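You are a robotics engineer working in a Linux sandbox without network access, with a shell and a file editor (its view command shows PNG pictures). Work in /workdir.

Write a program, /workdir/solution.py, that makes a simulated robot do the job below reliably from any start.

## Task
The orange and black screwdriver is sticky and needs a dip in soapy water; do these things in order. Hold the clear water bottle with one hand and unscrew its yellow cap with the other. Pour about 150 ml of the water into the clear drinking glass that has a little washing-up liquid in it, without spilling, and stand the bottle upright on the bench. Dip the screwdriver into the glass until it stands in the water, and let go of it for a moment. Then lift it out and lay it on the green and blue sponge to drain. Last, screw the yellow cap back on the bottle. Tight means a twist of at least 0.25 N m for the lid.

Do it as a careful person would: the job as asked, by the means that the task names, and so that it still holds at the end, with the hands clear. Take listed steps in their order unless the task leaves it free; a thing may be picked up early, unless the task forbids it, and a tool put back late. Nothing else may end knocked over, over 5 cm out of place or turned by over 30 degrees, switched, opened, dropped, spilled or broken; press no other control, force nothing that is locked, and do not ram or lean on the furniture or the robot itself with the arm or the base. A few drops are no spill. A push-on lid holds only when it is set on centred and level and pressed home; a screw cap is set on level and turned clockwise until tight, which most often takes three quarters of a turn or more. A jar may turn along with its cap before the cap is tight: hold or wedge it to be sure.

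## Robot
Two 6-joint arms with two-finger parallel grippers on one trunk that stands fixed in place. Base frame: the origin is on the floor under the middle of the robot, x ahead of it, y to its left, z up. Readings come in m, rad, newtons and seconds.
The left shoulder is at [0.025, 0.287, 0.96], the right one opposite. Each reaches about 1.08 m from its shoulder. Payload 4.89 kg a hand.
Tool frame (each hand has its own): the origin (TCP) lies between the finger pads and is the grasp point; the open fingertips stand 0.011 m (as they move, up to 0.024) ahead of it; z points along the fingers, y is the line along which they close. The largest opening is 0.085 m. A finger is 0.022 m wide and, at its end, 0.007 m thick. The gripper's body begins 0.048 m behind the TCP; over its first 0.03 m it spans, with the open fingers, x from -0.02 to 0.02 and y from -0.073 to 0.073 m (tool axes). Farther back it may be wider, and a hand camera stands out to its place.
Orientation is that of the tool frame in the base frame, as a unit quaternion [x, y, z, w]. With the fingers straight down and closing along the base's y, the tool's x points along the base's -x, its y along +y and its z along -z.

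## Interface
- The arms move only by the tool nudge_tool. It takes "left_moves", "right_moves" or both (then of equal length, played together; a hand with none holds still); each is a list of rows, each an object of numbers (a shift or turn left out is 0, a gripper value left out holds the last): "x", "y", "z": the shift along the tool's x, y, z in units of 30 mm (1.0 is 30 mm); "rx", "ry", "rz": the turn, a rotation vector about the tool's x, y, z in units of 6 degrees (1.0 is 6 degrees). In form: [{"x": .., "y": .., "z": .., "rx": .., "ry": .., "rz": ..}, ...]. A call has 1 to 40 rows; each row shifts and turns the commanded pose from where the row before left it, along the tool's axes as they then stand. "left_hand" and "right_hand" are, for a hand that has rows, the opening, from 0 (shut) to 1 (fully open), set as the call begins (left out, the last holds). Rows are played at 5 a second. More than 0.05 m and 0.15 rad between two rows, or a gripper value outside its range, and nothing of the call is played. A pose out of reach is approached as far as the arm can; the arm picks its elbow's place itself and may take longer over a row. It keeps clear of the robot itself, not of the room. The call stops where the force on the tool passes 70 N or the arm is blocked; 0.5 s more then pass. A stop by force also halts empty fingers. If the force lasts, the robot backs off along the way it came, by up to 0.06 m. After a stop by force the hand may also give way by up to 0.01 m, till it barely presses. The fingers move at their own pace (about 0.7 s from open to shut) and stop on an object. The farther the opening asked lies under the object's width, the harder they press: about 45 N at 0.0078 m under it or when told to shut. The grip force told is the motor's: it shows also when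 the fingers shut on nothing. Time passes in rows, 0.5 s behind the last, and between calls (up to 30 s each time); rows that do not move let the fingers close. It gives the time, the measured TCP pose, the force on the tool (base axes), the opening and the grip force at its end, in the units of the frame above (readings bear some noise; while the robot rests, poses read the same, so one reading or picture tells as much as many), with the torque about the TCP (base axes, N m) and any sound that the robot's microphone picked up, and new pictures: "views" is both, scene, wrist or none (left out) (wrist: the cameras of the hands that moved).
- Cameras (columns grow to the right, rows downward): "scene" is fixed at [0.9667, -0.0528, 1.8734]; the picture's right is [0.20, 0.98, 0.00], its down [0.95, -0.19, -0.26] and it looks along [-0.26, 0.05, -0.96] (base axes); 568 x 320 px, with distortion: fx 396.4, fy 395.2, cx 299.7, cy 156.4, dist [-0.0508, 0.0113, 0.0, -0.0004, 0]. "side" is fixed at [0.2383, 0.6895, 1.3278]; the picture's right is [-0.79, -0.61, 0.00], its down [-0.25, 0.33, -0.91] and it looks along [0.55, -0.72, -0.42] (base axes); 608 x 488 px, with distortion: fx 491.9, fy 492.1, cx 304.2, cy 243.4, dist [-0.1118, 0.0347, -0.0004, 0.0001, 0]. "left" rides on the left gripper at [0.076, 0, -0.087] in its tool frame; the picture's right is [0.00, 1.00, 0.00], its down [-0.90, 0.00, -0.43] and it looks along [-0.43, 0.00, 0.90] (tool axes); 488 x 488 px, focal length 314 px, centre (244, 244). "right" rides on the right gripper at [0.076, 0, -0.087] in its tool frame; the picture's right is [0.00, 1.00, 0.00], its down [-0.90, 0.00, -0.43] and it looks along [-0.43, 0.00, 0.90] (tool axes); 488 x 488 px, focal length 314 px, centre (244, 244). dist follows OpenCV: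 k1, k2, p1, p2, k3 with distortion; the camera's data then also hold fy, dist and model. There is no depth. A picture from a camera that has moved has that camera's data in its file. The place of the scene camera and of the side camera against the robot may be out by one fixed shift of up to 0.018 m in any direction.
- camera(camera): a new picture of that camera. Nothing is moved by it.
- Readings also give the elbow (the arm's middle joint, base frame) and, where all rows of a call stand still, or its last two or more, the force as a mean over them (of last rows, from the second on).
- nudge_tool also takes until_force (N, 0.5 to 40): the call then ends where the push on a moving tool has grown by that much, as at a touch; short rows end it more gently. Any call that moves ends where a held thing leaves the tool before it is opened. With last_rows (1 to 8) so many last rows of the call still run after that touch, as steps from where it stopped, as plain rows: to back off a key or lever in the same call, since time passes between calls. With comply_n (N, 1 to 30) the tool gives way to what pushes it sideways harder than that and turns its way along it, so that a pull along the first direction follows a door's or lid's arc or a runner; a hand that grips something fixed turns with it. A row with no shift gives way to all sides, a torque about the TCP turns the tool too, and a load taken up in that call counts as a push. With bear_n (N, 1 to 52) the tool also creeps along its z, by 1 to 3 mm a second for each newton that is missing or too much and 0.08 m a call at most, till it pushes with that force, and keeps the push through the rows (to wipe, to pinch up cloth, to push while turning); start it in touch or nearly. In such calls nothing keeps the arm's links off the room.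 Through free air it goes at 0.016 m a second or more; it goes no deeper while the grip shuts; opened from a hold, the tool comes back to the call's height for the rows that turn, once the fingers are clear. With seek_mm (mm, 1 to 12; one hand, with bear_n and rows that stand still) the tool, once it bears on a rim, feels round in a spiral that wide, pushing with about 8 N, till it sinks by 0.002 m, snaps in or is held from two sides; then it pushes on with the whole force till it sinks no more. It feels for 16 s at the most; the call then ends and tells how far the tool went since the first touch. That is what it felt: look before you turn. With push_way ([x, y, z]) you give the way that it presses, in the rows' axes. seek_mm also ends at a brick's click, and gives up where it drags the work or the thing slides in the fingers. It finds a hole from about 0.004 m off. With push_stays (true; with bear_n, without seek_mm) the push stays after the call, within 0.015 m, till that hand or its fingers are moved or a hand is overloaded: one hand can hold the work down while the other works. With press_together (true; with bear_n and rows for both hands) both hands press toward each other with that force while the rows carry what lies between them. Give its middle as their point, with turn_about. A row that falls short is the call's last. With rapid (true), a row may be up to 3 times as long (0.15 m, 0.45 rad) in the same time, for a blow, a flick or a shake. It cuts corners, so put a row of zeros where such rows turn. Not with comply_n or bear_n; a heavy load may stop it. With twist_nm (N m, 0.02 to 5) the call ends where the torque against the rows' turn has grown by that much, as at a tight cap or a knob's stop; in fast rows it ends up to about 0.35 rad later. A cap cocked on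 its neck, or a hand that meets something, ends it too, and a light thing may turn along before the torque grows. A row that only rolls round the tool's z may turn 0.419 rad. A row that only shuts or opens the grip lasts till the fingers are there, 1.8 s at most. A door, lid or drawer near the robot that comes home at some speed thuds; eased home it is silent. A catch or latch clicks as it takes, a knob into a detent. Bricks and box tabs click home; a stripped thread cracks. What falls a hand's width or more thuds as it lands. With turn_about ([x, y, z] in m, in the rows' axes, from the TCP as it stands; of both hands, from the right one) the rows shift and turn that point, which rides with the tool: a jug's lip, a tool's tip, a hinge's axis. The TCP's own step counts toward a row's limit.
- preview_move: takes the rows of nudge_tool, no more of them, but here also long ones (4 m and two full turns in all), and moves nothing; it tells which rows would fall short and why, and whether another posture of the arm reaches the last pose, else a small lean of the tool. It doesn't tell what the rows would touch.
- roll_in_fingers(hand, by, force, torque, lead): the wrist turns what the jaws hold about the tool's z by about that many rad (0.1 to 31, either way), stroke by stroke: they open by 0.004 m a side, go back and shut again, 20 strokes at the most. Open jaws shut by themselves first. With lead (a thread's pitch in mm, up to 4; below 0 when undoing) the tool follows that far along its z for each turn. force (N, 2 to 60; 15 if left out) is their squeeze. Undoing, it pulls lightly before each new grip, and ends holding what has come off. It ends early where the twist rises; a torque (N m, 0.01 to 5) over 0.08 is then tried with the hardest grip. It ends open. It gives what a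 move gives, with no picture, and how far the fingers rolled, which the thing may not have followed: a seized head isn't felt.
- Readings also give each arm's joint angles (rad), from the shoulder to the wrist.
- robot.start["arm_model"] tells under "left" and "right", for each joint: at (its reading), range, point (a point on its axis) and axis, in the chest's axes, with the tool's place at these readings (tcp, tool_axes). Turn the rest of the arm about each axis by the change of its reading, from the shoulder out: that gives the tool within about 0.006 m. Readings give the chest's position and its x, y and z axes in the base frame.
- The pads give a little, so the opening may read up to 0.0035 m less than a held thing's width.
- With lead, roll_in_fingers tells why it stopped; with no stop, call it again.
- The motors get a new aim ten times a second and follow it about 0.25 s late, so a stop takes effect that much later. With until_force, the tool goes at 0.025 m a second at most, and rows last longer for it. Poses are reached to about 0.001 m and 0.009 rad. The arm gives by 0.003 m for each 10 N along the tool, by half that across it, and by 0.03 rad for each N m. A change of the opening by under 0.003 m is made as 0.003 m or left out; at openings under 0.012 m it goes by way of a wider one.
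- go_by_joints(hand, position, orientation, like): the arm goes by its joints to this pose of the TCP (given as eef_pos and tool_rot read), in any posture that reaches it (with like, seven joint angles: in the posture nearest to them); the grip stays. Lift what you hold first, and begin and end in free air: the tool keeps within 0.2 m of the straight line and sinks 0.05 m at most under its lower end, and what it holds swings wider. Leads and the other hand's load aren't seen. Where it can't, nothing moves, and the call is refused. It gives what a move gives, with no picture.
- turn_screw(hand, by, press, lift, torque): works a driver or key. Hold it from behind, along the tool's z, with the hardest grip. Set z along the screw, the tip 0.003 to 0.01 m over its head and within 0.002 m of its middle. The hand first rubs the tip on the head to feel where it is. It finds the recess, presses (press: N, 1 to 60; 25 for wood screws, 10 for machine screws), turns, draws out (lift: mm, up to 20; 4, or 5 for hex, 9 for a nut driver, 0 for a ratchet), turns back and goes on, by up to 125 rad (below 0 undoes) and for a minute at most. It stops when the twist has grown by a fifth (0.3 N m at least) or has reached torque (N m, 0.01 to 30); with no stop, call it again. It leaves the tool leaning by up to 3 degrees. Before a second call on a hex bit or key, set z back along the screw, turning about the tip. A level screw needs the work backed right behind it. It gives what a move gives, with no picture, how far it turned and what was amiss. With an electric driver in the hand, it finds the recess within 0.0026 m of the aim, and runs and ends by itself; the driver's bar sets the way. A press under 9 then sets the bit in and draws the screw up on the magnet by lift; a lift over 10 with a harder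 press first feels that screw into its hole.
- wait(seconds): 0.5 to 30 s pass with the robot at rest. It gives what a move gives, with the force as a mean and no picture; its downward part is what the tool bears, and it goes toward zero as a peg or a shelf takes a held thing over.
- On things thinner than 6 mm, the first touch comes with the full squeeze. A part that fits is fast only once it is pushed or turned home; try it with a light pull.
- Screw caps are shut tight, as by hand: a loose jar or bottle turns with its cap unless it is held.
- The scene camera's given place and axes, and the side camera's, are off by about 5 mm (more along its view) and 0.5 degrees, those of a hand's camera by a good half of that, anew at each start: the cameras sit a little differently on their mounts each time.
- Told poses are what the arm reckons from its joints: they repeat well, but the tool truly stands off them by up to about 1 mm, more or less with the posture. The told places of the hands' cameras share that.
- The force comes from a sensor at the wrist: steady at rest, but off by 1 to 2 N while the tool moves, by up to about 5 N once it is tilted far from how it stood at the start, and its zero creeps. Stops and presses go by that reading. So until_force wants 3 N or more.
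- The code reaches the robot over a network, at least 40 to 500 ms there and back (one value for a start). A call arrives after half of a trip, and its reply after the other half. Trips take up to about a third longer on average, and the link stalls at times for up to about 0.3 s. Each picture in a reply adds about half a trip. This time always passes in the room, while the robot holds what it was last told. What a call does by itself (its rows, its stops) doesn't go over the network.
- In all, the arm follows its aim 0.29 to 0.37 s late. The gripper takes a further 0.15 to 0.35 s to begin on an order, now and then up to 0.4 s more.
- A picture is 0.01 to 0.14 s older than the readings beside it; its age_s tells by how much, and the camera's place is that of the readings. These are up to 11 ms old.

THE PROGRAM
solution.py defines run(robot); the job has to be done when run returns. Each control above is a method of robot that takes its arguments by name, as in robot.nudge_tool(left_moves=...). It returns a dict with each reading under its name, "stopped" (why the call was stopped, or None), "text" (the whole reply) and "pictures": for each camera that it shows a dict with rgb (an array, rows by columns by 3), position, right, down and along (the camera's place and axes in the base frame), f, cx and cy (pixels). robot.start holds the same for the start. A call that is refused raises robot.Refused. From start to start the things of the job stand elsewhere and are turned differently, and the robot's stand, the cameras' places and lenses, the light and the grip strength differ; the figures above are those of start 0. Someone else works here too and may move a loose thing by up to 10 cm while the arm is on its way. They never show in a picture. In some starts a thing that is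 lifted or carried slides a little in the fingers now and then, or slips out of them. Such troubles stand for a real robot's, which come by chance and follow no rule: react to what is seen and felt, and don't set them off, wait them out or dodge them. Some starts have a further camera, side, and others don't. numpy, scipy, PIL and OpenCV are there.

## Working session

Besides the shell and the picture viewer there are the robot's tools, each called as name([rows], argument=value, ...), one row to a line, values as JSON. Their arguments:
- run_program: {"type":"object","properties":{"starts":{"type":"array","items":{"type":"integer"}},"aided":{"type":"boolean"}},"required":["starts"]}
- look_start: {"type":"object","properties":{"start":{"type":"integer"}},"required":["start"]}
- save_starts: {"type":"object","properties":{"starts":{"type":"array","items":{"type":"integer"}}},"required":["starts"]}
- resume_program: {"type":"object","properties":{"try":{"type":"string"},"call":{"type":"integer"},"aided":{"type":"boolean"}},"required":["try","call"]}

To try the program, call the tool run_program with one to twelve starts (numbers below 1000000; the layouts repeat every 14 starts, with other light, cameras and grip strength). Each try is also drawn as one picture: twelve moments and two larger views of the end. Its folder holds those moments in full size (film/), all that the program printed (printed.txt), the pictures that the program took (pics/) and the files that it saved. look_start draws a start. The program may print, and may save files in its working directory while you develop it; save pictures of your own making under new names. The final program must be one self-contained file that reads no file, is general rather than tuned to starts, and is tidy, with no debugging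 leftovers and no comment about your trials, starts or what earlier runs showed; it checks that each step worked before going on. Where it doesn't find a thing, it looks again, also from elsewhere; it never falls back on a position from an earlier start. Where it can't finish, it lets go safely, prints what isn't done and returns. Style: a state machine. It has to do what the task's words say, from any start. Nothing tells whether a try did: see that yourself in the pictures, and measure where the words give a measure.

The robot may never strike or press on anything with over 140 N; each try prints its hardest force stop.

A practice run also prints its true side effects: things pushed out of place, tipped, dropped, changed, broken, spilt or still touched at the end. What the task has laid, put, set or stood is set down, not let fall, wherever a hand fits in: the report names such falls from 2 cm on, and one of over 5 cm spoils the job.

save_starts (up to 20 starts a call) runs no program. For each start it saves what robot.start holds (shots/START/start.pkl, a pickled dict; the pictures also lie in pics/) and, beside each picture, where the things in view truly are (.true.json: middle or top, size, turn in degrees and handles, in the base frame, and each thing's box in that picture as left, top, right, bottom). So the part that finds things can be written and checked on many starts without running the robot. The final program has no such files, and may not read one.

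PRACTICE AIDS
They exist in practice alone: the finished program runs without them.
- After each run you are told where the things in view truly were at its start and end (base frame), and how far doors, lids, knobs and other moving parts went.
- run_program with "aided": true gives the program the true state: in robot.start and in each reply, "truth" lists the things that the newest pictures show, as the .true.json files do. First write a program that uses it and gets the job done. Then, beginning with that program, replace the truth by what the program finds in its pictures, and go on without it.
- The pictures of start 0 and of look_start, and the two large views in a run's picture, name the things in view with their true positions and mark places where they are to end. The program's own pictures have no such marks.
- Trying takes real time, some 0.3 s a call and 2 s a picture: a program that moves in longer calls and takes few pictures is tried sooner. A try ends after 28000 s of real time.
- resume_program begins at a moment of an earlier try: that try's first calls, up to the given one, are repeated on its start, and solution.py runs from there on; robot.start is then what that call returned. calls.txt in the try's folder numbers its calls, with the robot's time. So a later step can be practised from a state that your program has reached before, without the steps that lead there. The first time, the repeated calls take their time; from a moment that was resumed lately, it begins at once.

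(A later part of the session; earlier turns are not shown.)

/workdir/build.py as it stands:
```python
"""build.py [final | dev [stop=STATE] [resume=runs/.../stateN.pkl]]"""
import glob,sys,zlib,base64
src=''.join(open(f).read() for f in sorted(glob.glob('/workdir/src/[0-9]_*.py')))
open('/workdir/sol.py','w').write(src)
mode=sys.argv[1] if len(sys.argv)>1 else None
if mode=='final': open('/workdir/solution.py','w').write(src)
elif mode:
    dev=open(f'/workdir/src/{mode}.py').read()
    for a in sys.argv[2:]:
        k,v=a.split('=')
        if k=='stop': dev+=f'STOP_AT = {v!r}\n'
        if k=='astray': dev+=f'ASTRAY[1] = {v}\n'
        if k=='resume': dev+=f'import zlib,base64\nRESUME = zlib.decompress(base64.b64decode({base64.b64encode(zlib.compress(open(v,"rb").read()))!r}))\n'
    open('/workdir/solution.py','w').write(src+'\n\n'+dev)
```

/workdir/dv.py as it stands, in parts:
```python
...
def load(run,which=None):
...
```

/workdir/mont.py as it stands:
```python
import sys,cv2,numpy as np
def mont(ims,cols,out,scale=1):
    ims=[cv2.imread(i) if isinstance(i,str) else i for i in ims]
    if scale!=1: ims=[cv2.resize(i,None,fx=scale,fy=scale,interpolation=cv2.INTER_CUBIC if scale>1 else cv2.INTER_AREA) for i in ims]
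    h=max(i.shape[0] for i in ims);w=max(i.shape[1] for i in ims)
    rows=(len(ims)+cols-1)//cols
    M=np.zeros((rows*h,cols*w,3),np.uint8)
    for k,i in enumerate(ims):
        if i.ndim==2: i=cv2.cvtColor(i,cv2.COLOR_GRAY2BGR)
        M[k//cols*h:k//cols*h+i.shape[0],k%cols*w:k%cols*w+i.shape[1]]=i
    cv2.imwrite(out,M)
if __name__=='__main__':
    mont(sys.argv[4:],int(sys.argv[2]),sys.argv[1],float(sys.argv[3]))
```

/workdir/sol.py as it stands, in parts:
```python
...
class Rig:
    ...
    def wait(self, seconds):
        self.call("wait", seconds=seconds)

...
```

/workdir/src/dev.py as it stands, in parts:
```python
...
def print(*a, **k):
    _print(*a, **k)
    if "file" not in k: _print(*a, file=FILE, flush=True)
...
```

View /workdir/v/end_039.png

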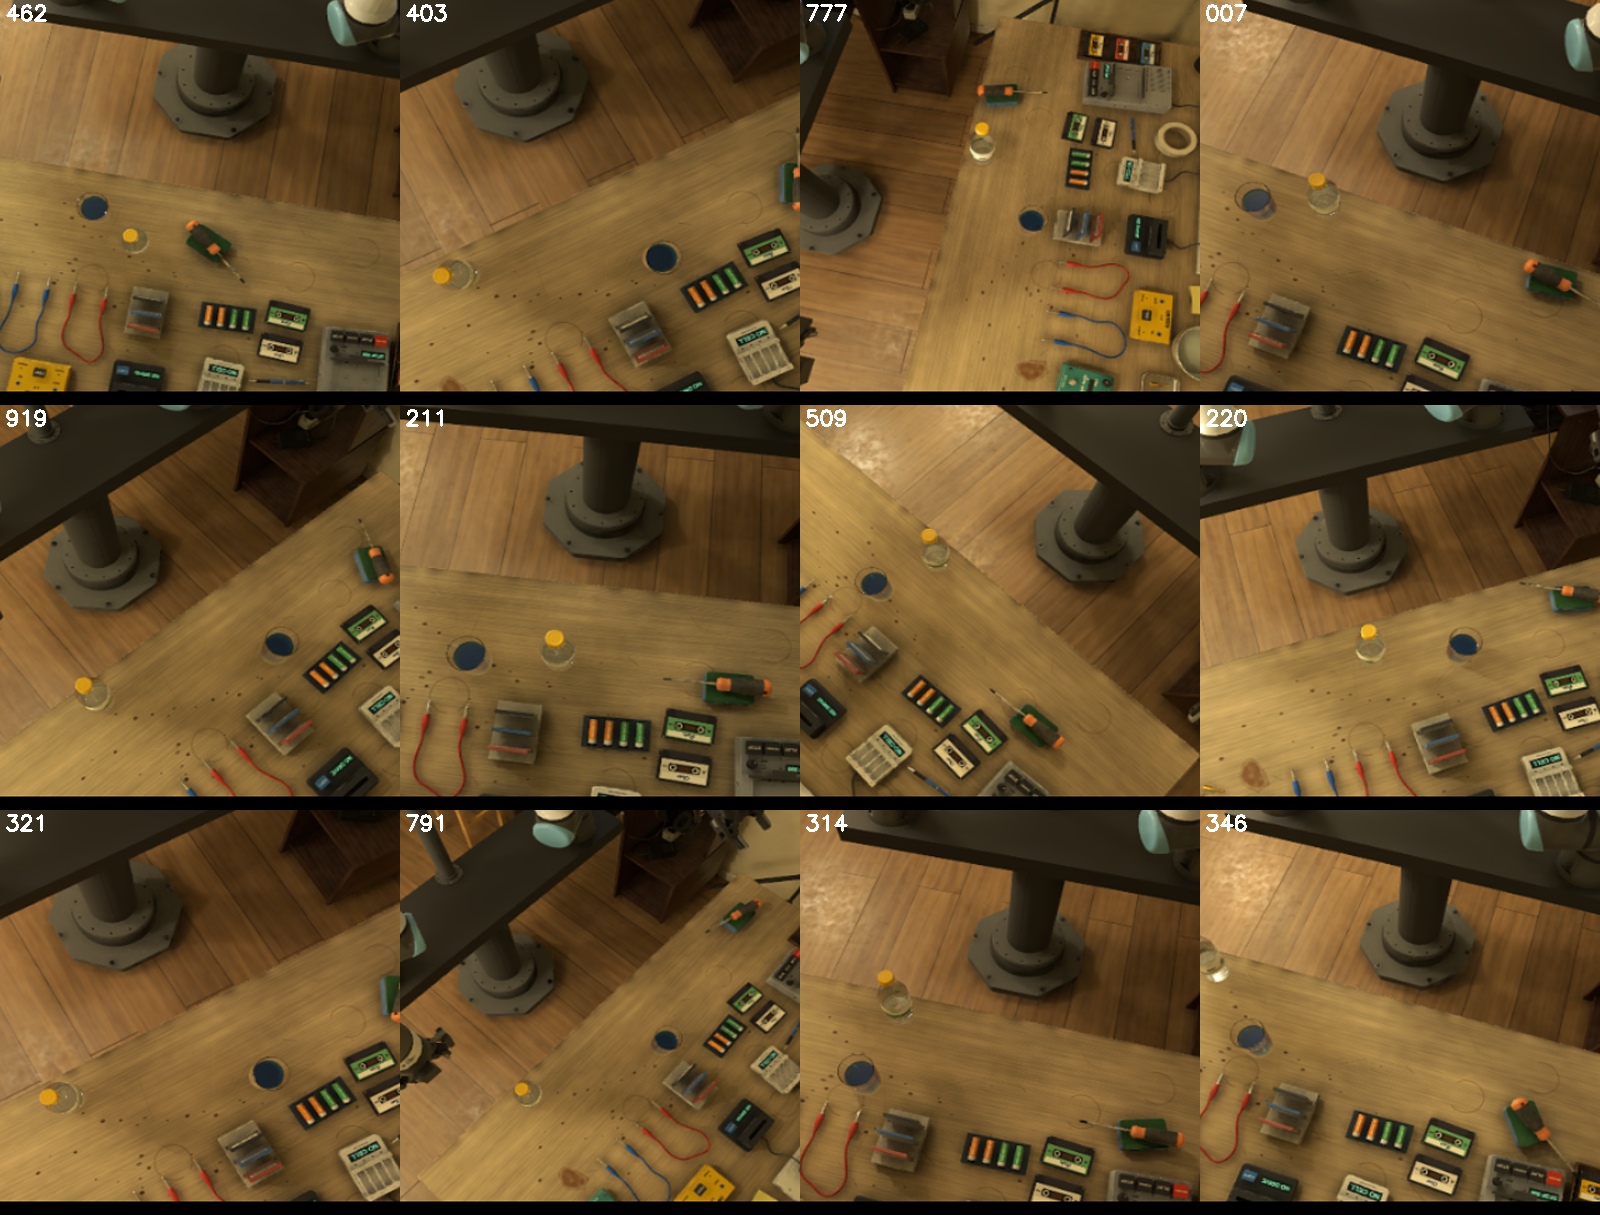

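```bash
cd /workdir && python3 - <<'EOF'
import cv2,json,numpy as np
from mont import mont
d='runs/039_start912346/pics/'
def crop(n,half=0.16):
    i=cv2.imread(d+n+'.png'); c=json.load(open(d+n+'.json'))
    p=np.array([0.82,0.46,0.785])-c['position']; z=p@c['along']
    u=c['cx']+c['f']*(p@c['right'])/z; v=c['cy']+c['f']*(p@c['down'])/z; r=int(c['f']*half/z)
    return cv2.resize(cv2.getRectSubPix(i,(2*r,2*r),(float(u),float(v))),(488,488),interpolation=cv2.INTER_CUBIC)
mont([d+'207_left.png',d+'215_left.png',crop('217_scene'),crop('254_scene'),d+'259_left.png',crop('259_left')],3,'v/x.png')
EOF
```

```text
(no output)
```

View /workdir/v/x.png

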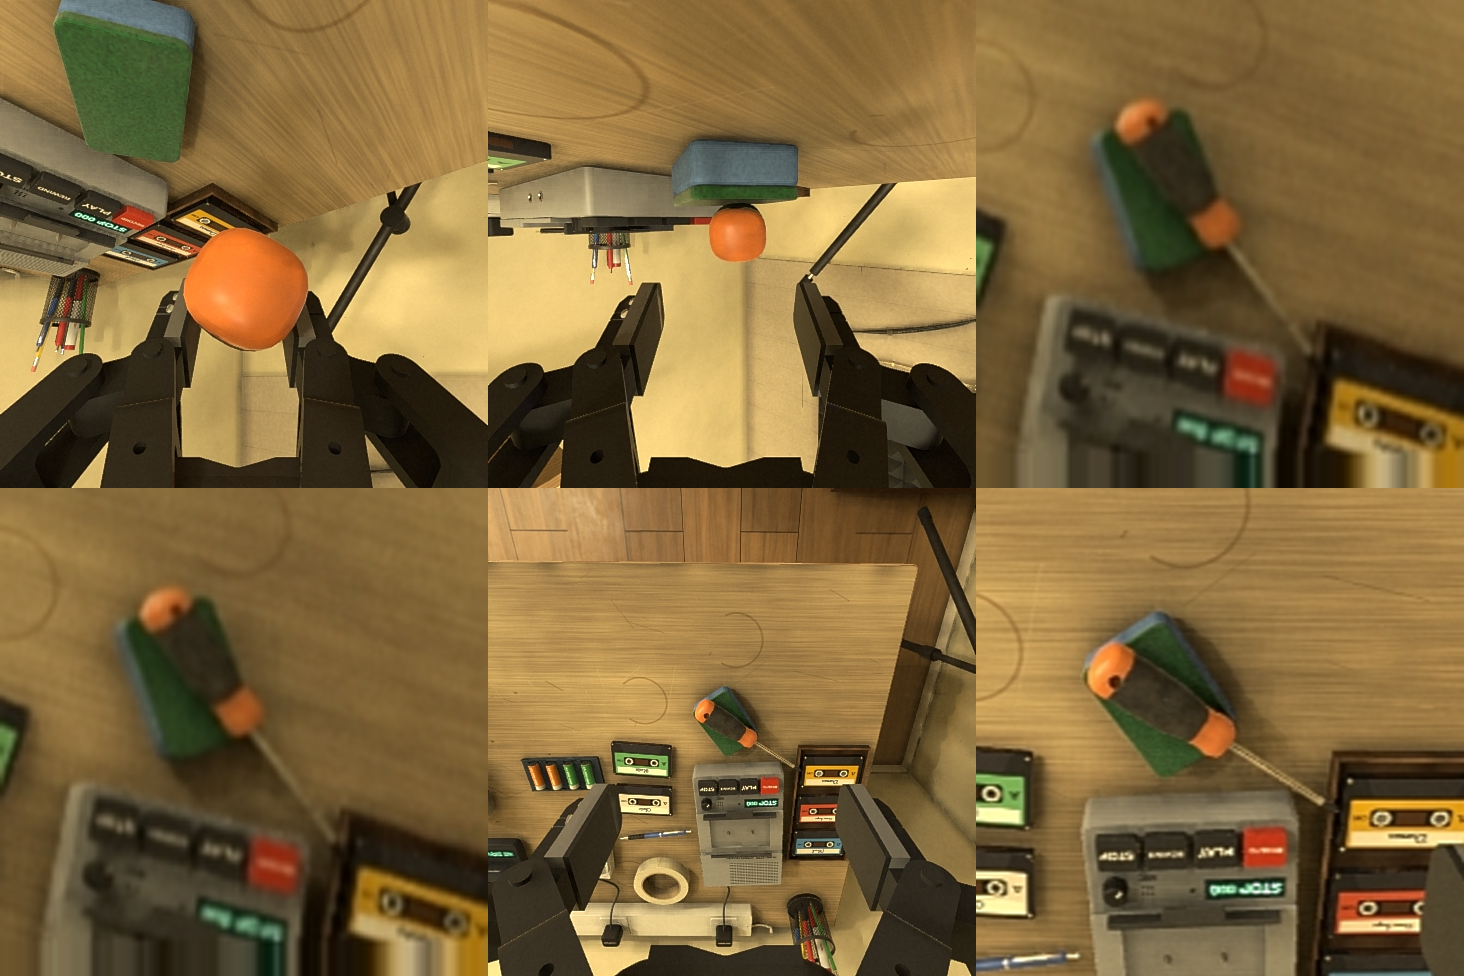

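```bash
cd /workdir && sed -n 14,48p runs/039_start500509/calls.txt | tr '\n' ';'; python3 - <<'EOF'
from mont import mont
d='runs/039_start500509/pics/'
mont([d+n+'.png' for n in ('025_left','031_left','033_left','046_left','054_left','056_left')],3,'v/x.png',0.9)
EOF
```

```text
14 25.6 s camera;15 26.9 s nudge_tool;16 31.0 s go_by_joints;17 34.4 s nudge_tool;18 34.6 s camera;19 39.4 s nudge_tool;20 39.6 s camera;21 45.2 s nudge_tool;22 47.5 s nudge_tool;23 50.8 s nudge_tool;24 51.0 s camera;25 54.4 s nudge_tool;26 54.6 s camera;27 56.7 s nudge_tool;28 58.1 s nudge_tool;29 60.4 s nudge_tool;30 62.3 s nudge_tool;31 64.5 s nudge_tool;32 68.6 s nudge_tool;33 68.9 s camera;34 70.1 s nudge_tool;35 73.6 s nudge_tool;36 73.8 s camera;37 75.0 s nudge_tool;38 78.5 s nudge_tool;39 78.8 s camera;40 79.9 s nudge_tool;41 83.8 s nudge_tool;42 84.1 s camera;43 88.7 s nudge_tool;44 89.0 s camera;45 94.5 s nudge_tool;46 96.8 s nudge_tool;47 98.3 s nudge_tool;48 103.0 s nudge_tool;
```

View /workdir/v/x.png

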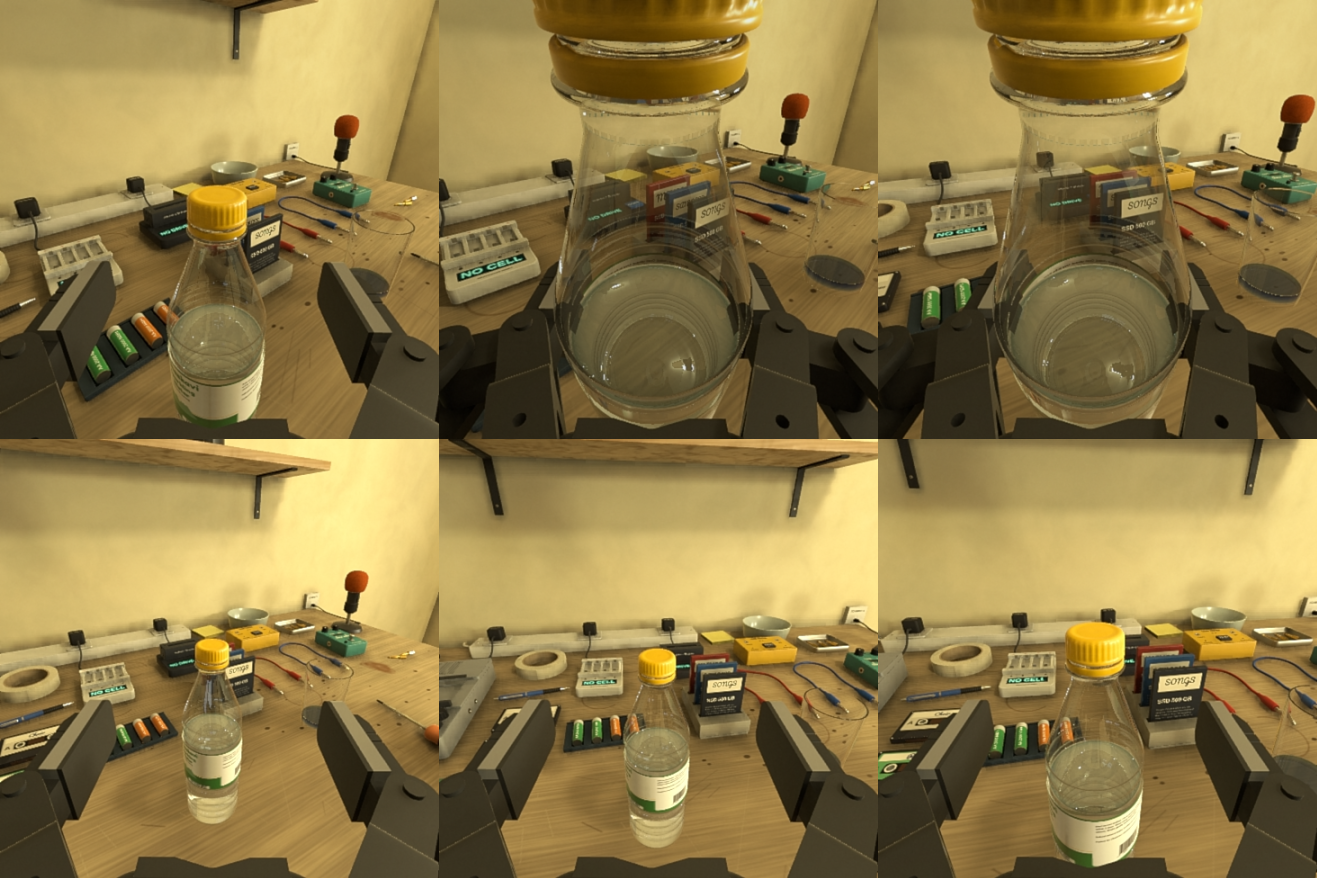

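```bash
cd /workdir && cp solution.py final_1520.keep && cat > solution.py <<'EOF'
import numpy as np
def run(robot):
    s = robot.start
    print({k: s[k] for k in ("t", "left_eef_pos", "left_grip_width", "left_finger_force", "left_wrist_force", "stopped")})
    for cam in ("left", "scene"):
        r = robot.camera(camera=cam)
        print([(t["name"], t.get("centre"), t.get("tilt")) for t in r.get("truth", []) if t["name"] in ("water bottle", "lid")])
    r = robot.wait(seconds=1.0)
    print({k: r[k] for k in ("t", "left_eef_pos", "left_grip_width", "left_finger_force", "left_wrist_force")})
EOF
```

```text
(no output)
```

resume_program(try="039_start500509", call=30, aided=true)

```text
start 500509: the program ran to its end; ended at 65 s after 3 calls; force stops 0; side effects: water tipped; picture: runs/040_start500509/film.png
truly, at the start (base frame, m): water bottle middle [0.779, 0.077, 0.856], turned -174.0 degrees; drinking glass middle [0.79, -0.205, 0.805], turned -164.0 degrees; repair bench top top [0.96, -0.07, 0.75], turned 0.0 degrees; cross screwdriver middle [0.68, -0.339, 0.765], turned -9.0 degrees; sponge middle [0.79, 0.298, 0.766]; lid middle [0.779, 0.077, 0.96], turned -174.0 degrees
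truly, at the end (base frame, m): water bottle middle [0.872, -0.011, 0.781], turned -105.0 degrees; drinking glass middle [0.79, -0.205, 0.805], turned -164.0 degrees; repair bench top top [0.96, -0.07, 0.75], turned 0.0 degrees; cross screwdriver middle [0.68, -0.339, 0.765], turned -9.0 degrees; sponge middle [0.79, 0.298, 0.766]; rechargeable battery middle [0.912, 0.045, 0.76], turned -88.0 degrees; rechargeable battery middle [0.911, 0.075, 0.76], turned -88.0 degrees; rechargeable battery middle [0.91, 0.105, 0.76], turned -88.0 degrees; battery tray middle [0.91, 0.09, 0.754], turned -88.0 degrees; solid state drive middle [0.896, -0.1, 0.804], turned -90.0 degrees; rechargeable battery middle [0.909, 0.135, 0.76], turned -88.0 degrees; solid state drive middle [0.931, -0.1, 0.804], turned -90.0 degrees; cassette middle [0.88, 0.23, 0.754], turned -94.0 degrees; drive rack middle [0.93, -0.1, 0.764], turned -90.0 degrees; lid middle [0.971, -0.039, 0.78], turned -105.0 degrees; solid state drive middle [0.966, -0.1, 0.804], turned -90.0 degrees
truly, parts that move: tape rewind key slides from 0 (shut) to 4 (open) mm: -0 at the start, -0 to -0 on the way, -0 at the end; tape play key slides from 0 (shut) to 4 (open) mm: -0 at the start, -0 to -0 on the way, -0 at the end; tape stop key slides from 0 (shut) to 4 (open) mm: -0 at the start, -0 to -0 on the way, -0 at the end; tape volume knob turns from 0 (shut) to 270 (open) degrees: 0 at the start, 0 to 0 on the way, 0 at the end
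{'t': 62.2, 'left_eef_pos': [0.7149, 0.0398, 0.8744], 'left_grip_width': 0.0852, 'left_finger_force': 0.1, 'left_wrist_force': [1.6, -0.5, -3.8], 'stopped': None}
[('water bottle', [0.872, -0.011, 0.781], 90), ('lid', [0.971, -0.039, 0.78], 90)]
[('water bottle', [0.872, -0.011, 0.781], 90), ('lid', [0.971, -0.039, 0.78], 90)]
{'t': 64.7, 'left_eef_pos': [0.7149, 0.0398, 0.8744], 'left_grip_width': 0.0852, 'left_finger_force': 0.0, 'left_wrist_force': [1.8, -0.6, -3.9]}
```

```bash
cd /workdir && cp solution.py probe_tmp.py && python3 build.py final && cmp solution.py final_1520.keep && ls runs/040*/pics
```

```text
042_left.json
042_left.png
043_scene.json
043_scene.png
```

```bash
cd /workdir && cp probe_tmp.py solution.py && sed -i 's/"left_wrist_force", "stopped")/"left_wrist_force", "left_ft_torque", "stopped", "left_tool_rot")/' solution.py && cp solution.py probe_tmp.py; grep -n "BOTTLE_GRIP\b.*=\|def side_approach" -A4 src/3_bench.py | head -30; grep -n "def bottle_slide" -A32 src/2_sight.py
```

```text
160:BOTTLE_GRIP = np.linalg.inv(pose(HOLD_HEIGHT * UP, AHEAD, UP))
161-CAP_GRIP = np.linalg.inv(pose(CAP_GRIP_HEIGHT * UP, -UP, AHEAD))
162-
163-
164-def spun(placed, angles):
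--
174:def side_approach(tool):
175-    """The hand comes in high, so that its camera looks down on the bottle's neck."""
176-    return course(raised(backed(tool, 0.13), 0.15), raised(backed(tool, 0.055), 0.1), tool)
177-
178-
174:def bottle_slide(view, placed, thickness):
175-    """How far the held bottle has slid down from that pose, by the holding hand's camera; 0 if none shows.
176-
177-    A slide brings the yellow band round the neck into the picture from above, centred like the fingers.
178-    Lower down, where things on the bench show behind it, the band has to be seen whole.
179-    """
180-    slides = np.linspace(-0.045, 0.06, 36)
181-    rings = view.project(apply(backed(placed, slides[:, None]), hoops(RING[:1])))
182-    middle, bottoms, half_widths = rings[..., 0].mean(), rings[..., 1].max(axis=1), np.ptp(rings[..., 0], axis=1) / 2
183-    yellow = ndimage.binary_opening(view.layers["yellow"] > 0.7, np.ones((5, 3)))
184-    labels, _ = ndimage.label(cv2.morphologyEx(yellow.astype(np.uint8), cv2.MORPH_CLOSE, np.ones((1, 15))))
185-    for label in np.unique(labels[:, round(middle)])[1:]:
186-        rows, columns = np.nonzero(labels == label)
187-        bottom = np.percentile(rows, 99)
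188-        half_width, depth = np.interp(bottom, bottoms, half_widths), bottom / view.size[1]
189-        sides = np.array([middle - columns.min(), columns.max() - middle]) / half_width
190-        height = len(rows) / (np.ptp(columns) + 1) * RING[0, 1] / half_width
191-        whole = 0.5 + 0.25 * ramp(depth, 0.3, 0.36)
192-        if depth < 0.44 and sides.min() > whole and sides.max() < 1.45 and height < 2.0 * thickness:
193-            return np.interp(bottom, bottoms, slides)
194-    return 0.0
195-
196-
197-def ring_astray(view, placed, leeway=0.012):
198-    """Whether a hand's camera sees the place where that pose has the bottle's ring, but no ring near it."""
199-    ring = apply(placed, hoops(RING.mean(axis=0, keepdims=True)))
200-    pixels = view.project(ring)
201-    if not view.sees(ring).all() or pixels[:, 1].max() > 0.85 * view.size[1]:  # the hand hides the lowest rows
202-        return False
203-    offsets = np.linspace(0, leeway, 9)[:, None, None, None] * heading(around(32))[:, None, :2] * view.scale(ring[0])
204-    yellow = view.pick(ndimage.maximum_filter(view.layers["yellow"], 9), pixels + offsets)
205-    return (yellow > 0.5).mean(axis=-1).max() < 0.48
206-
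```

resume_program(try="039_start500509", call=27, aided=true)

```text
start 500509: the program ran to its end; ended at 59 s after 3 calls; force stops 0; side effects: water is still touched; picture: runs/041_start500509/film.png
truly, at the start (base frame, m): water bottle middle [0.779, 0.077, 0.856], turned -174.0 degrees; drinking glass middle [0.79, -0.205, 0.805], turned -164.0 degrees; repair bench top top [0.96, -0.07, 0.75], turned 0.0 degrees; cross screwdriver middle [0.68, -0.339, 0.765], turned -9.0 degrees; sponge middle [0.79, 0.298, 0.766]; lid middle [0.779, 0.077, 0.96], turned -174.0 degrees
truly, at the end (base frame, m): water bottle middle [0.711, 0.043, 0.859], turned -158.0 degrees; drinking glass middle [0.79, -0.205, 0.805], turned -164.0 degrees; repair bench top top [0.96, -0.07, 0.75], turned 0.0 degrees; cross screwdriver middle [0.68, -0.339, 0.765], turned -9.0 degrees; sponge middle [0.79, 0.298, 0.766]; lid middle [0.684, 0.055, 0.958], turned -158.0 degrees; rechargeable battery middle [0.912, 0.045, 0.76], turned -88.0 degrees; rechargeable battery middle [0.911, 0.075, 0.76], turned -88.0 degrees; rechargeable battery middle [0.91, 0.105, 0.76], turned -88.0 degrees; battery tray middle [0.91, 0.09, 0.754], turned -88.0 degrees; solid state drive middle [0.896, -0.1, 0.804], turned -90.0 degrees; rechargeable battery middle [0.909, 0.135, 0.76], turned -88.0 degrees; solid state drive middle [0.931, -0.1, 0.804], turned -90.0 degrees; cassette middle [0.88, 0.23, 0.754], turned -94.0 degrees; drive rack middle [0.93, -0.1, 0.764], turned -90.0 degrees; solid state drive middle [0.966, -0.1, 0.804], turned -90.0 degrees
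truly, parts that move: tape rewind key slides from 0 (shut) to 4 (open) mm: -0 at the start, -0 to -0 on the way, -0 at the end; tape play key slides from 0 (shut) to 4 (open) mm: -0 at the start, -0 to -0 on the way, -0 at the end; tape stop key slides from 0 (shut) to 4 (open) mm: -0 at the start, -0 to -0 on the way, -0 at the end; tape volume knob turns from 0 (shut) to 270 (open) degrees: 0 at the start, 0 to 0 on the way, 0 at the end
{'t': 56.7, 'left_eef_pos': [0.7151, 0.0397, 0.8747], 'left_grip_width': 0.0579, 'left_finger_force': 42.2, 'left_wrist_force': [1.9, -0.5, -7.0], 'left_ft_torque': [-0.33, -0.46, -0.09], 'stopped': "stopped in row 5 (left hand): the force on the tool changed by as much as was asked; the commanded pose now lies on the row's line, as far along as the tool got", 'left_tool_rot': [0.687, -0.156, 0.693, 0.153]}
[('water bottle', [0.711, 0.043, 0.859], 16), ('lid', [0.684, 0.055, 0.958], 16)]
[('water bottle', [0.711, 0.043, 0.859], 16), ('lid', [0.684, 0.055, 0.958], 16)]
{'t': 59.1, 'left_eef_pos': [0.7152, 0.0397, 0.8751], 'left_grip_width': 0.0579, 'left_finger_force': 41.7, 'left_wrist_force': [1.6, -0.4, -7.2]}
```

resume_program(try="039_start500509", call=26, aided=true)

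```text
start 500509: the program ran to its end; ended at 57 s after 3 calls; force stops 0; side effects: water is still touched; picture: runs/042_start500509/film.png
truly, at the start (base frame, m): water bottle middle [0.779, 0.077, 0.856], turned -174.0 degrees; drinking glass middle [0.79, -0.205, 0.805], turned -164.0 degrees; repair bench top top [0.96, -0.07, 0.75], turned 0.0 degrees; cross screwdriver middle [0.68, -0.339, 0.765], turned -9.0 degrees; sponge middle [0.79, 0.298, 0.766]; lid middle [0.779, 0.077, 0.96], turned -174.0 degrees
truly, at the end (base frame, m): water bottle middle [0.712, 0.042, 0.873], turned -158.0 degrees; drinking glass middle [0.79, -0.205, 0.805], turned -164.0 degrees; repair bench top top [0.96, -0.07, 0.75], turned 0.0 degrees; cross screwdriver middle [0.68, -0.339, 0.765], turned -9.0 degrees; sponge middle [0.79, 0.298, 0.766]; lid middle [0.685, 0.055, 0.973], turned -158.0 degrees; rechargeable battery middle [0.912, 0.045, 0.76], turned -88.0 degrees; rechargeable battery middle [0.911, 0.075, 0.76], turned -88.0 degrees; rechargeable battery middle [0.91, 0.105, 0.76], turned -88.0 degrees; battery tray middle [0.91, 0.09, 0.754], turned -88.0 degrees; solid state drive middle [0.896, -0.1, 0.804], turned -90.0 degrees; rechargeable battery middle [0.909, 0.135, 0.76], turned -88.0 degrees; solid state drive middle [0.931, -0.1, 0.804], turned -90.0 degrees; cassette middle [0.88, 0.23, 0.754], turned -94.0 degrees; drive rack middle [0.93, -0.1, 0.764], turned -90.0 degrees; solid state drive middle [0.966, -0.1, 0.804], turned -90.0 degrees
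truly, parts that move: tape rewind key slides from 0 (shut) to 4 (open) mm: -0 at the start, -0 to -0 on the way, -0 at the end; tape play key slides from 0 (shut) to 4 (open) mm: -0 at the start, -0 to -0 on the way, -0 at the end; tape stop key slides from 0 (shut) to 4 (open) mm: -0 at the start, -0 to -0 on the way, -0 at the end; tape volume knob turns from 0 (shut) to 270 (open) degrees: 0 at the start, 0 to 0 on the way, 0 at the end
{'t': 54.7, 'left_eef_pos': [0.7156, 0.039, 0.8891], 'left_grip_width': 0.0579, 'left_finger_force': 41.7, 'left_wrist_force': [1.3, -1.1, -7.3], 'left_ft_torque': [-0.33, -0.46, 0.04], 'stopped': None, 'left_tool_rot': [0.687, -0.156, 0.693, 0.153]}
[('water bottle', [0.712, 0.042, 0.873], 17), ('lid', [0.685, 0.055, 0.973], 17)]
[('water bottle', [0.712, 0.042, 0.873], 17), ('lid', [0.685, 0.055, 0.973], 17)]
{'t': 57.3, 'left_eef_pos': [0.7156, 0.039, 0.8892], 'left_grip_width': 0.0579, 'left_finger_force': 41.7, 'left_wrist_force': [1.4, -1.4, -7.2]}
```

```bash
cd /workdir && python3 build.py final && python3 mont.py v/x.png 3 0.9 runs/042*/pics/*left.png runs/041*/pics/*left.png runs/040*/pics/*left.png
```

```text
(no output)
```

View /workdir/v/x.png

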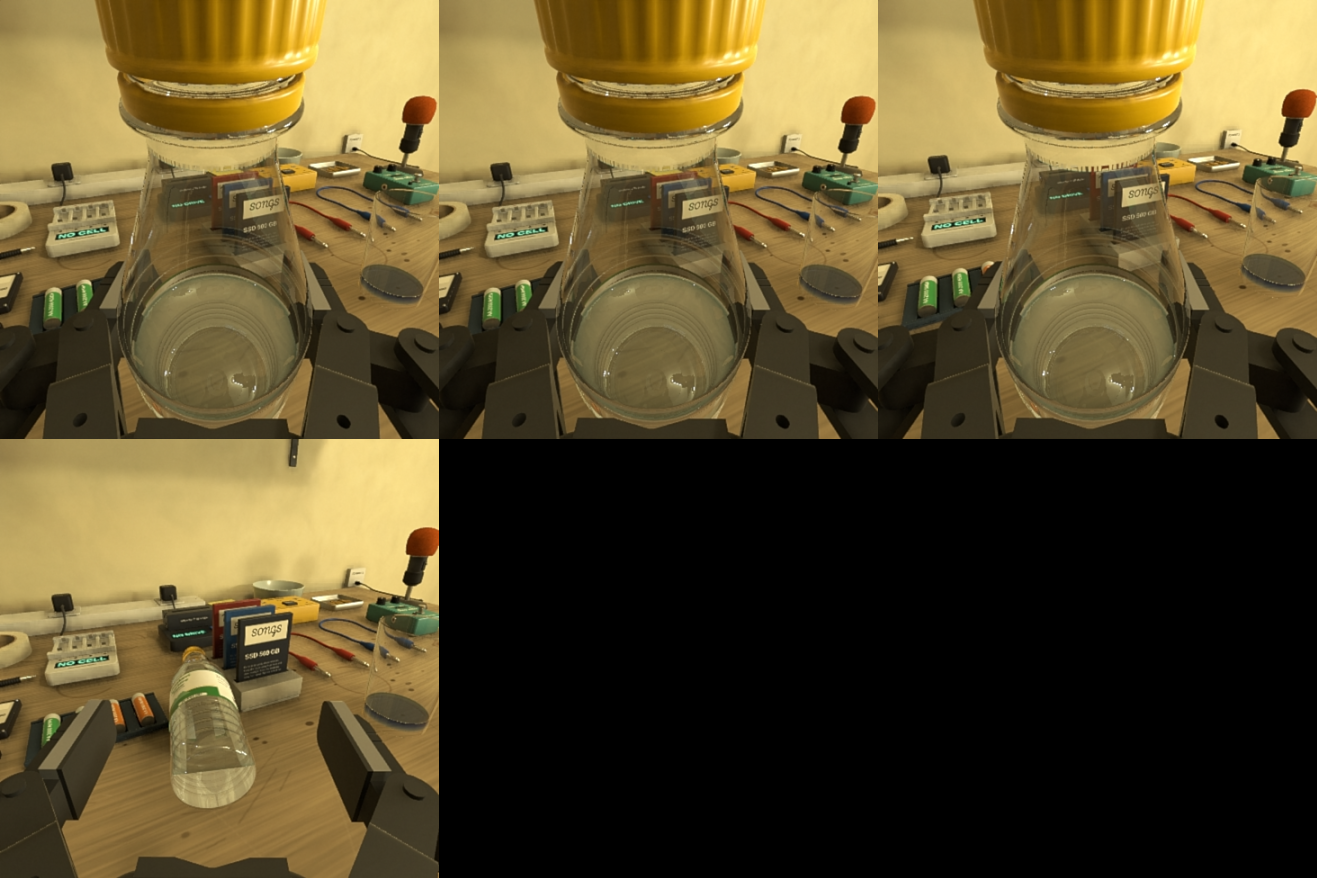

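```bash
cd /workdir
grep -H "inspect bottle moved" runs/*/log.txt | cut -c1-200 | tail -30; grep -H "OFF held bottle" runs/*/log.txt | awk -F: '{print $1}' | uniq -c | sort -rn | head -12 | tr '\n' ' '; sed -n 150,162p src/3_bench.py; sed -n 1,173p src/2_sight.py
```

```text
runs/025_start149/log.txt:   inspect bottle moved [-32.5 -12.8  17.5] deg 23.7 before err [-0.4  0.2 -0.3] tilt 37 after err [ 9.9 -7.  10.2] tilt 37
runs/027_start151/log.txt:   inspect bottle moved [ -0.  -0. -24.] deg 0.0 before err [-2.4  0.6 25.2] tilt 1 after err [-2.5  0.5  1.2] tilt 1
runs/027_start161/log.txt:   inspect bottle moved [ -0.    0.  -16.1] deg 0.0 before err [ 1.3 -0.5 23.2] tilt 8 after err [ 1.3 -0.5  7.1] tilt 8
runs/027_start161/log.txt:   inspect bottle moved [ -0.    0.  -10.3] deg 0.0 before err [ 0.9 -0.4  7.9] tilt 8 after err [ 0.9 -0.4 -2.4] tilt 8
runs/028_start170/log.txt:   inspect bottle moved [ -0.    0.  -25.3] deg 0.0 before err [-2.6  0.3 25.3] tilt 0 after err [-2.6  0.4  0. ] tilt 0
runs/036_start221/log.txt:   inspect bottle moved [  0.2  -0.1 -45.1] deg 0.0 before err [ 1.7 -0.9 42.7] tilt 3 after err [ 1.8 -1.  -2.4] tilt 3
     33 runs/025_start149/log.txt      32 runs/020_start115/log.txt      30 runs/021_start120/log.txt      30 runs/020_start116/log.txt      30 runs/020_start108/log.txt      28 runs/020_start118/log.txt      28 runs/020_start114/log.txt      27 runs/035_start200/log.txt      26 runs/027_start151/log.txt      26 runs/020_start119/log.txt      24 runs/020_start113/log.txt      24 runs/020_start109/log.txt             raise Setback(f"there is no free way for the {arm.name} hand")
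        return paths[best]


# Paths for each kind of move. Those named after a thing are poses of that thing, not of the tool.

HOLD_HEIGHT, CAP_GRIP_HEIGHT = 0.095, 0.0245
BOTTLE_LIFT, SLIDE_ROOM, MOST_SLIDE = 0.045, 0.025, 0.03  # the carried bottle may slide down in the fingers
DODGING_SLANT, TIPPING_SLANT = 35 * DEG, 50 * DEG
ENTERING_LEAN, RESTING_LEAN, SPINS = 15 * DEG, 23 * DEG, 16
BOTTLE_GRIP = np.linalg.inv(pose(HOLD_HEIGHT * UP, AHEAD, UP))
CAP_GRIP = np.linalg.inv(pose(CAP_GRIP_HEIGHT * UP, -UP, AHEAD))

# ---------------------------------------------------------------- sight

GRID_STEP, FAR = 0.004, 9.0
GRID = on_bench(np.stack(np.meshgrid(np.arange(0.4, 1.15, GRID_STEP), np.arange(-0.85, 0.85, GRID_STEP),
                                     indexing="ij"), axis=-1))


class View:
    """One picture as layers that tell how far each pixel has a colour, from 0 to 1.

    Colours count relative to the bench's, which takes out the light and the camera's cast.
    """

    def __init__(self, picture, placed, tint, screens):
        self.camera, self.place, self.axes = picture, place_of(placed), placed[:3, :3].T
        self.size = np.array(picture["rgb"].shape[1::-1])
        self.screen = self.depths_of(screens)
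        logs = np.log(cv2.GaussianBlur(picture["rgb"].astype(np.float32), (0, 0), 0.7) + 6)
        red, blue, light = logs[..., 0] - logs[..., 1], logs[..., 2] - logs[..., 1], logs[..., 1]
        self.tint = tint or self._bench_tint(red, blue)
        red, blue = red - self.tint[0], blue - self.tint[1]
        wooden = (np.abs(red) < 0.05) & (np.abs(blue) < 0.08)
        light = light - np.median(light[wooden] if wooden.any() else light)
        green = ramp(-red, 0.2, 0.5) * ramp(-blue, -0.15, 0.05)
        grey = ramp(-light, 0.1, 0.55) * ramp(blue - red, 0.0, 0.16)
        self.layers = {
            "red": red, "cool": blue, "shade": 2.0 * light,
            "bare": (wooden & (np.abs(light + 0.1) < 0.5)).astype(np.float32),
            "yellow": ramp(0.5 * light - blue, 0.15, 0.55) * ramp(red, 0.3, 0.2) * ramp(red, -0.35, -0.2),
            "orange": ramp(red, 0.08, 0.28) * ramp(red, 0.8, 0.6) * ramp(blue, -0.7, -0.45),
            "green": green, "dark": ramp(-light, 0.1, 1.0),
            "soap": ramp(blue - 0.5 * red, 0.04, 0.2) * ramp(red, -0.5, -0.3),
            "water": ramp(blue - 0.5 * red, 0.08, 0.3),
            "pale": ramp(np.maximum(blue, 0) - red, 0.08, 0.3),
            "black": np.maximum(grey, ramp(-light, 0.6, 1.0)) * (1 - green),
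        }

    def depths_of(self, balls):
        """For each pixel, how far away the nearest of the spheres is that covers it."""
        depths = np.full(self.size[::-1], FAR, np.float32)
        local = (balls[:, :3] - self.place) @ self.axes.T
        for ball, radius in sorted(zip(local, balls[:, 3]), key=lambda pair: -pair[0][2]):
            if ball[2] > 1.2 * radius and length(ball[:2]) < 2 * ball[2]:
                side = unit(np.cross(ball, [0.3, 1.0, 0.0]))
                circle = heading(around(16))[:, :2] @ [side, np.cross(unit(ball), side)]
                rim = self.project(self.place + (ball + radius * circle) @ self.axes)
                cv2.fillConvexPoly(depths, np.clip(rim, -3000, 3000).round().astype(np.int32), float(ball[2] - radius))
        return depths

    def screened(self, balls):
        """The same view, in which these spheres too hide what lies behind them."""
        view = copy.copy(self)
        view.screen = np.minimum(self.screen, self.depths_of(balls))
        return view

    def _bench_tint(self, red, blue):
        spots = GRID[(np.abs(GRID[..., 0] - 0.76) < 0.08) & (np.abs(GRID[..., 1]) < 0.55)]
        pixels = self.project(spots[self.sees(spots)])
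        if len(pixels) < 50:
            return float(np.median(red)), float(np.median(blue))
        return tuple(float(np.median(self.pick(layer, pixels))) for layer in (red, blue))

    def depth(self, points):
        return (points - self.place) @ self.axes[2]

    def scale(self, point):
        """Pixels to the metre at that point."""
        return self.camera["f"] / max(self.depth(point), 0.02)

    def project(self, points):
        local = (points - self.place) @ self.axes.T
        slope = np.clip(local[..., :2] / np.maximum(local[..., 2:], 1e-4), -30, 30)
        if "dist" in self.camera:
            k1, k2, _, _, k3 = self.camera["dist"]
            square = np.minimum(dot(slope, slope), 1.5)
            slope = slope * (1 + square * (k1 + square * (k2 + square * k3)))
        focal = [self.camera["f"], self.camera.get("fy", self.camera["f"])]
        return slope * focal + [self.camera["cx"] - 0.5, self.camera["cy"] - 0.5]

    @staticmethod
    def pick(image, pixels, order=1):
        return ndimage.map_coordinates(image, [pixels[..., 1], pixels[..., 0]], order=order, mode="nearest")

    def sample(self, layer, pixels):
        return self.pick(self.layers[layer], pixels)

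    def sees(self, points):
        """Which points lie in the picture and are not behind the robot."""
        pixels, depth = self.project(points), self.depth(points)
        inside = np.all((pixels > 2) & (pixels < self.size - 3), axis=-1) & (depth > 0.02)
        return inside & (depth < self.pick(self.screen, pixels, order=0))

    def from_above(self, layer, height):
        """The layer as a map of the plane at that height over the bench."""
        points = GRID + height * UP
        return self.sample(layer, self.project(points)) * self.sees(points)

    def blobs(self, layer, height, radius, near, count=8, within=0.14):
        """Places at that height where a patch of the colour about that large stands out."""
        plan = self.from_above(layer, height)
        width = 0.65 * radius / GRID_STEP
        score = ndimage.gaussian_filter(plan, width) - ndimage.gaussian_filter(plan, 2 * width)
        peaks = (score == ndimage.maximum_filter(score, round(2 * width) + 1)) & (score > 0.04)
        if near is not None:
            peaks &= length(level(GRID - near)) < within
        return GRID[peaks][np.argsort(-score[peaks])[:count]]


# A mark is a stretch of a thing's outline: points in the thing's frame, their outward normals in
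# the picture, the layer that shows it, and the width of the line if it is no edge but a line.
Mark = namedtuple("Mark", "layer points normals width", defaults=[0.0])
Sighting = namedtuple("Sighting", "pose quality distance")
SURE, FAMILIAR = 0.68, 0.2


def hoops(profile, count=32):
    circle = heading(around(count))
    return np.vstack([radius * circle + along * UP for along, radius in profile])


def normals_of(tangents):
    return unit(tangents[:, ::-1] * [1, -1])


def normals_along(view, placed, line):
    return normals_of(np.gradient(view.project(apply(placed, line)), axis=0))


def outline(view, placed, cloud, count=48):
    """Points evenly spread round the silhouette of a convex cloud, and their normals."""
    pixels = view.project(apply(placed, cloud))
    loop = cv2.convexHull(pixels.astype(np.float32), returnPoints=False)[:, 0]
    loop = np.append(loop, loop[0])
    walked = np.concatenate([[0], np.cumsum(length(np.diff(pixels[loop], axis=0)))])
    at = np.linspace(0, walked[-1], count, endpoint=False)
    spread = np.stack([np.interp(at, walked, column) for column in np.hstack([cloud, pixels])[loop].T], axis=-1)
    normals = normals_of(np.roll(spread[:, 3:], -1, axis=0) - np.roll(spread[:, 3:], 1, axis=0))
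    return spread[:, :3], normals * np.sign(dot(normals, spread[:, 3:] - spread[:, 3:].mean(axis=0)))


def solid(layer, cloud):
    """The marks of a convex thing of one colour."""
    return lambda view, placed: [Mark(layer, *outline(view, placed, cloud))]


cap_marks = solid("yellow", hoops(CAP))
capped_marks = solid("yellow", hoops(np.vstack([RING, CAP + [CAP_SEAT, 0]])))
sponge_marks = solid("green", np.array(
    [np.sign(spoke) * (np.array([SPONGE_SIZE[0], SPONGE_SIZE[1], 0]) / 2 - 0.008) * [1, 1, 0] + 0.008 * spoke + z * UP
     for spoke in heading(around(16) + 0.2) for z in (SPONGE_SIZE[2] - 0.007, SPONGE_SIZE[2])]))


def ring_marks(view, placed):
    """The open bottle shows, from close by, by its mouth and the near half of the yellow ring under it."""
    if view.scale(place_of(placed) + MOUTH * placed[:3, 2]) < 650:
        return []
    facing = bearing(apply(np.linalg.inv(placed), view.place[None])[0])
    points, normals = outline(view, placed, hoops(RING))
    near = points @ heading(facing) > -0.004
    arc = 0.015 * heading(facing + np.linspace(-1.3, 1.3, 16)) + RING[:, 0].mean() * UP
    mouth = outline(view, placed, hoops([[MOUTH - 0.0005, LIP_RADIUS + 0.0005]]), 16)
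    return [Mark("yellow", points[near], normals[near]), Mark("yellow", arc, normals_along(view, placed, arc), 0.004),
            Mark("shade", *mouth, 0.0015)]


def bottle_marks(neck_marks):
    """The standing bottle shows by its neck, backed up by its white and green label."""
    def marks(view, placed):
        neck = neck_marks(view, placed)
        return neck and neck + [Mark("pale", *outline(view, placed, hoops(LABEL), 28))]
    return marks
```

```bash
cd /workdir && cat t_slide_cache.py; echo -----; cat t_slide6.py; echo ----; cat ed.py; ls -la v/*.pkl 2>/dev/null | head; grep -n "bottle_slide\|SLIDE_ROOM\|MOST_SLIDE" src/*.py t_fake*.py t_fuzz.py; cat runs/042*/pics/*left.json | head -c 700; nproc
```

```text
from corpus import *
import json,os,zlib
out=[]
def slim(v):
    w=copy.copy(v); w.layers=zlib.compress((v.layers['yellow']*255).astype(np.uint8).tobytes(),1); w.camera={k:x for k,x in v.camera.items() if k!='rgb'}; w.screen=zlib.compress(v.screen.astype(np.float16).tobytes(),1); return w
runs=sorted(glob.glob('runs/02[0-8]_*/views.pkl'))[int(sys.argv[1])::2]
for f in runs:
    r=os.path.dirname(f); M=metas(r)
    def held(m): return next(((k,P,l) for k,(P,o,l) in enumerate(m['arms']) if l and l[0]=='bottle'),None)
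    idx=[i for i,m in enumerate(M) if held(m) and m['camera'] in('left','right') and (m['camera']==('left','right')[held(m)[0]] or m['state']=='POUR')]
    try: L=load(r,idx)
    except AssertionError as e: print(r,'skip',e); continue
    for v,m in L:
        k,P,l=held(m); t=m['truth'].get('water bottle')
        out.append(dict(run=r[5:],i=m['i'],file=m['file'],own=m['camera']==('left','right')[k],view=slim(v),tool=P,grip=l[1],capped=m['capped'],state=m['state'],true=t and np.array(t['centre'])))
pickle.dump(out,open(f'v/slide{sys.argv[1]}.pkl','wb')); print(len(out))
-----
from t_slide import *
def score(view, placed, leeway, size):
    ring = apply(placed, hoops(RING.mean(axis=0, keepdims=True)))
    pixels = view.project(ring)
    if not view.sees(ring).all() or pixels[:, 1].max() > 0.85 * view.size[1]: return np.nan
    offsets = np.linspace(0, leeway, 9)[:, None, None, None] * heading(around(32))[:, None, :2] * view.scale(ring[0])
    yellow = View._pick(ndimage.maximum_filter(view.layers["yellow"], size), pixels + offsets)
    return (yellow > 0.5).mean(axis=-1).max()
S=[(0.014,7),(0.012,9),(0.012,11),(0.010,13),(0.008,15)]
R=[]
for d,v in corpus(False):
    P=d['tool']@d['grip']; tilt=math.acos(min(1,P[2,2]))/DEG
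    if tilt<20 or abs(true_slide(d) or 0)>0.012: continue
    R.append([[score(v,Q,*s) for Q in (P,backed(P,-0.025),backed(P,-0.045))] for s in S])
R=np.array(R); B=np.array([[score(w,T@BOTTLE_GRIP,*s) for s in S] for f,v,T,w in bad221(18) if w])
for k,s in enumerate(S): print(s,'ok',np.nanpercentile(R[:,k,0],[0,0.5,2,10]).round(2),'25mm',np.nanpercentile(R[:,k,1],[75,90,99]).round(2),'45mm',np.nanpercentile(R[:,k,2],[90,99,100]).round(2),'221',B[1:5,k].round(2))
----
def sub(f,*pairs):
    s=open(f).read()
    for a,b in pairs:
        assert s.count(a)==1,(f,a,s.count(a))
        s=s.replace(a,b)
    open(f,'w').write(s)
def block(f,start,end,new):
    s=open(f).read(); assert s.count(start)==1,(f,start,s.count(start)); i=s.index(start); j=s.index(end,i+1) if end else len(s)
    open(f,'w').write(s[:i]+new+s[j:])
C,S,B,J=('/workdir/src/'+n+'.py' for n in('1_core','2_sight','3_bench','4_job'))
-rw-r--r-- 1 agent agent 313429441 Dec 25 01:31 v/comp.pkl
-rw-r--r-- 1 agent agent   6378588 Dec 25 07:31 v/fz12.pkl
-rw-r--r-- 1 agent agent   6378616 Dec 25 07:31 v/fz24.pkl
-rw-r--r-- 1 agent agent   6378616 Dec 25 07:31 v/fz35.pkl
-rw-r--r-- 1 agent agent   6378588 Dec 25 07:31 v/fz38.pkl
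-rw-r--r-- 1 agent agent   6378588 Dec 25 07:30 v/fz4.pkl
-rw-r--r-- 1 agent agent   6378616 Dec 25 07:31 v/fz44.pkl
-rw-r--r-- 1 agent agent    498422 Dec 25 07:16 v/gb.pkl
-rw-r--r-- 1 agent agent     68569 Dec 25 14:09 v/r.pkl
-rw-r--r-- 1 agent agent  24093612 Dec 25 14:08 v/slide0.pkl
src/2_sight.py:174:def bottle_slide(view, placed, thickness):
src/3_bench.py:157:BOTTLE_LIFT, SLIDE_ROOM, MOST_SLIDE = 0.045, 0.025, 0.03  # the carried bottle may slide down in the fingers
src/3_bench.py:259:    along = np.linspace(-SLIDE_ROOM, MOUTH, 60)
src/3_bench.py:263:    floor = BOTTLE_LIFT - SLIDE_ROOM + (GLASS_RIM - 0.008) * over_glass
src/4_job.py:316:        slide = bottle_slide(self.eyes.view(arm.name), arm.held_pose(), band)
src/4_job.py:319:        if length(place_of(arm.load.pose - BOTTLE_GRIP)) > MOST_SLIDE or arm.opening < arm.load.width - 0.004:
t_fake2.py:10:        sol.bottle_slide=slide
{"position": [0.6367, 0.0759, 0.9658], "right": [-0.4259, -0.9047, -0.0053], "down": [-0.3819, 0.1851, -0.9056], "along": [0.8202, -0.3836, -0.4243], "f": 313.5, "cx": 244.0, "cy": 244.0, "age_s": 0.108}{"position": [0.6367, 0.0759, 0.9659], "right": [-0.426, -0.9047, -0.0053], "down": [-0.3818, 0.1851, -0.9056], "along": [0.8202, -0.3836, -0.4243], "f": 313.5, "cx": 244.0, "cy": 244.0, "age_s": 0.115}2
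```

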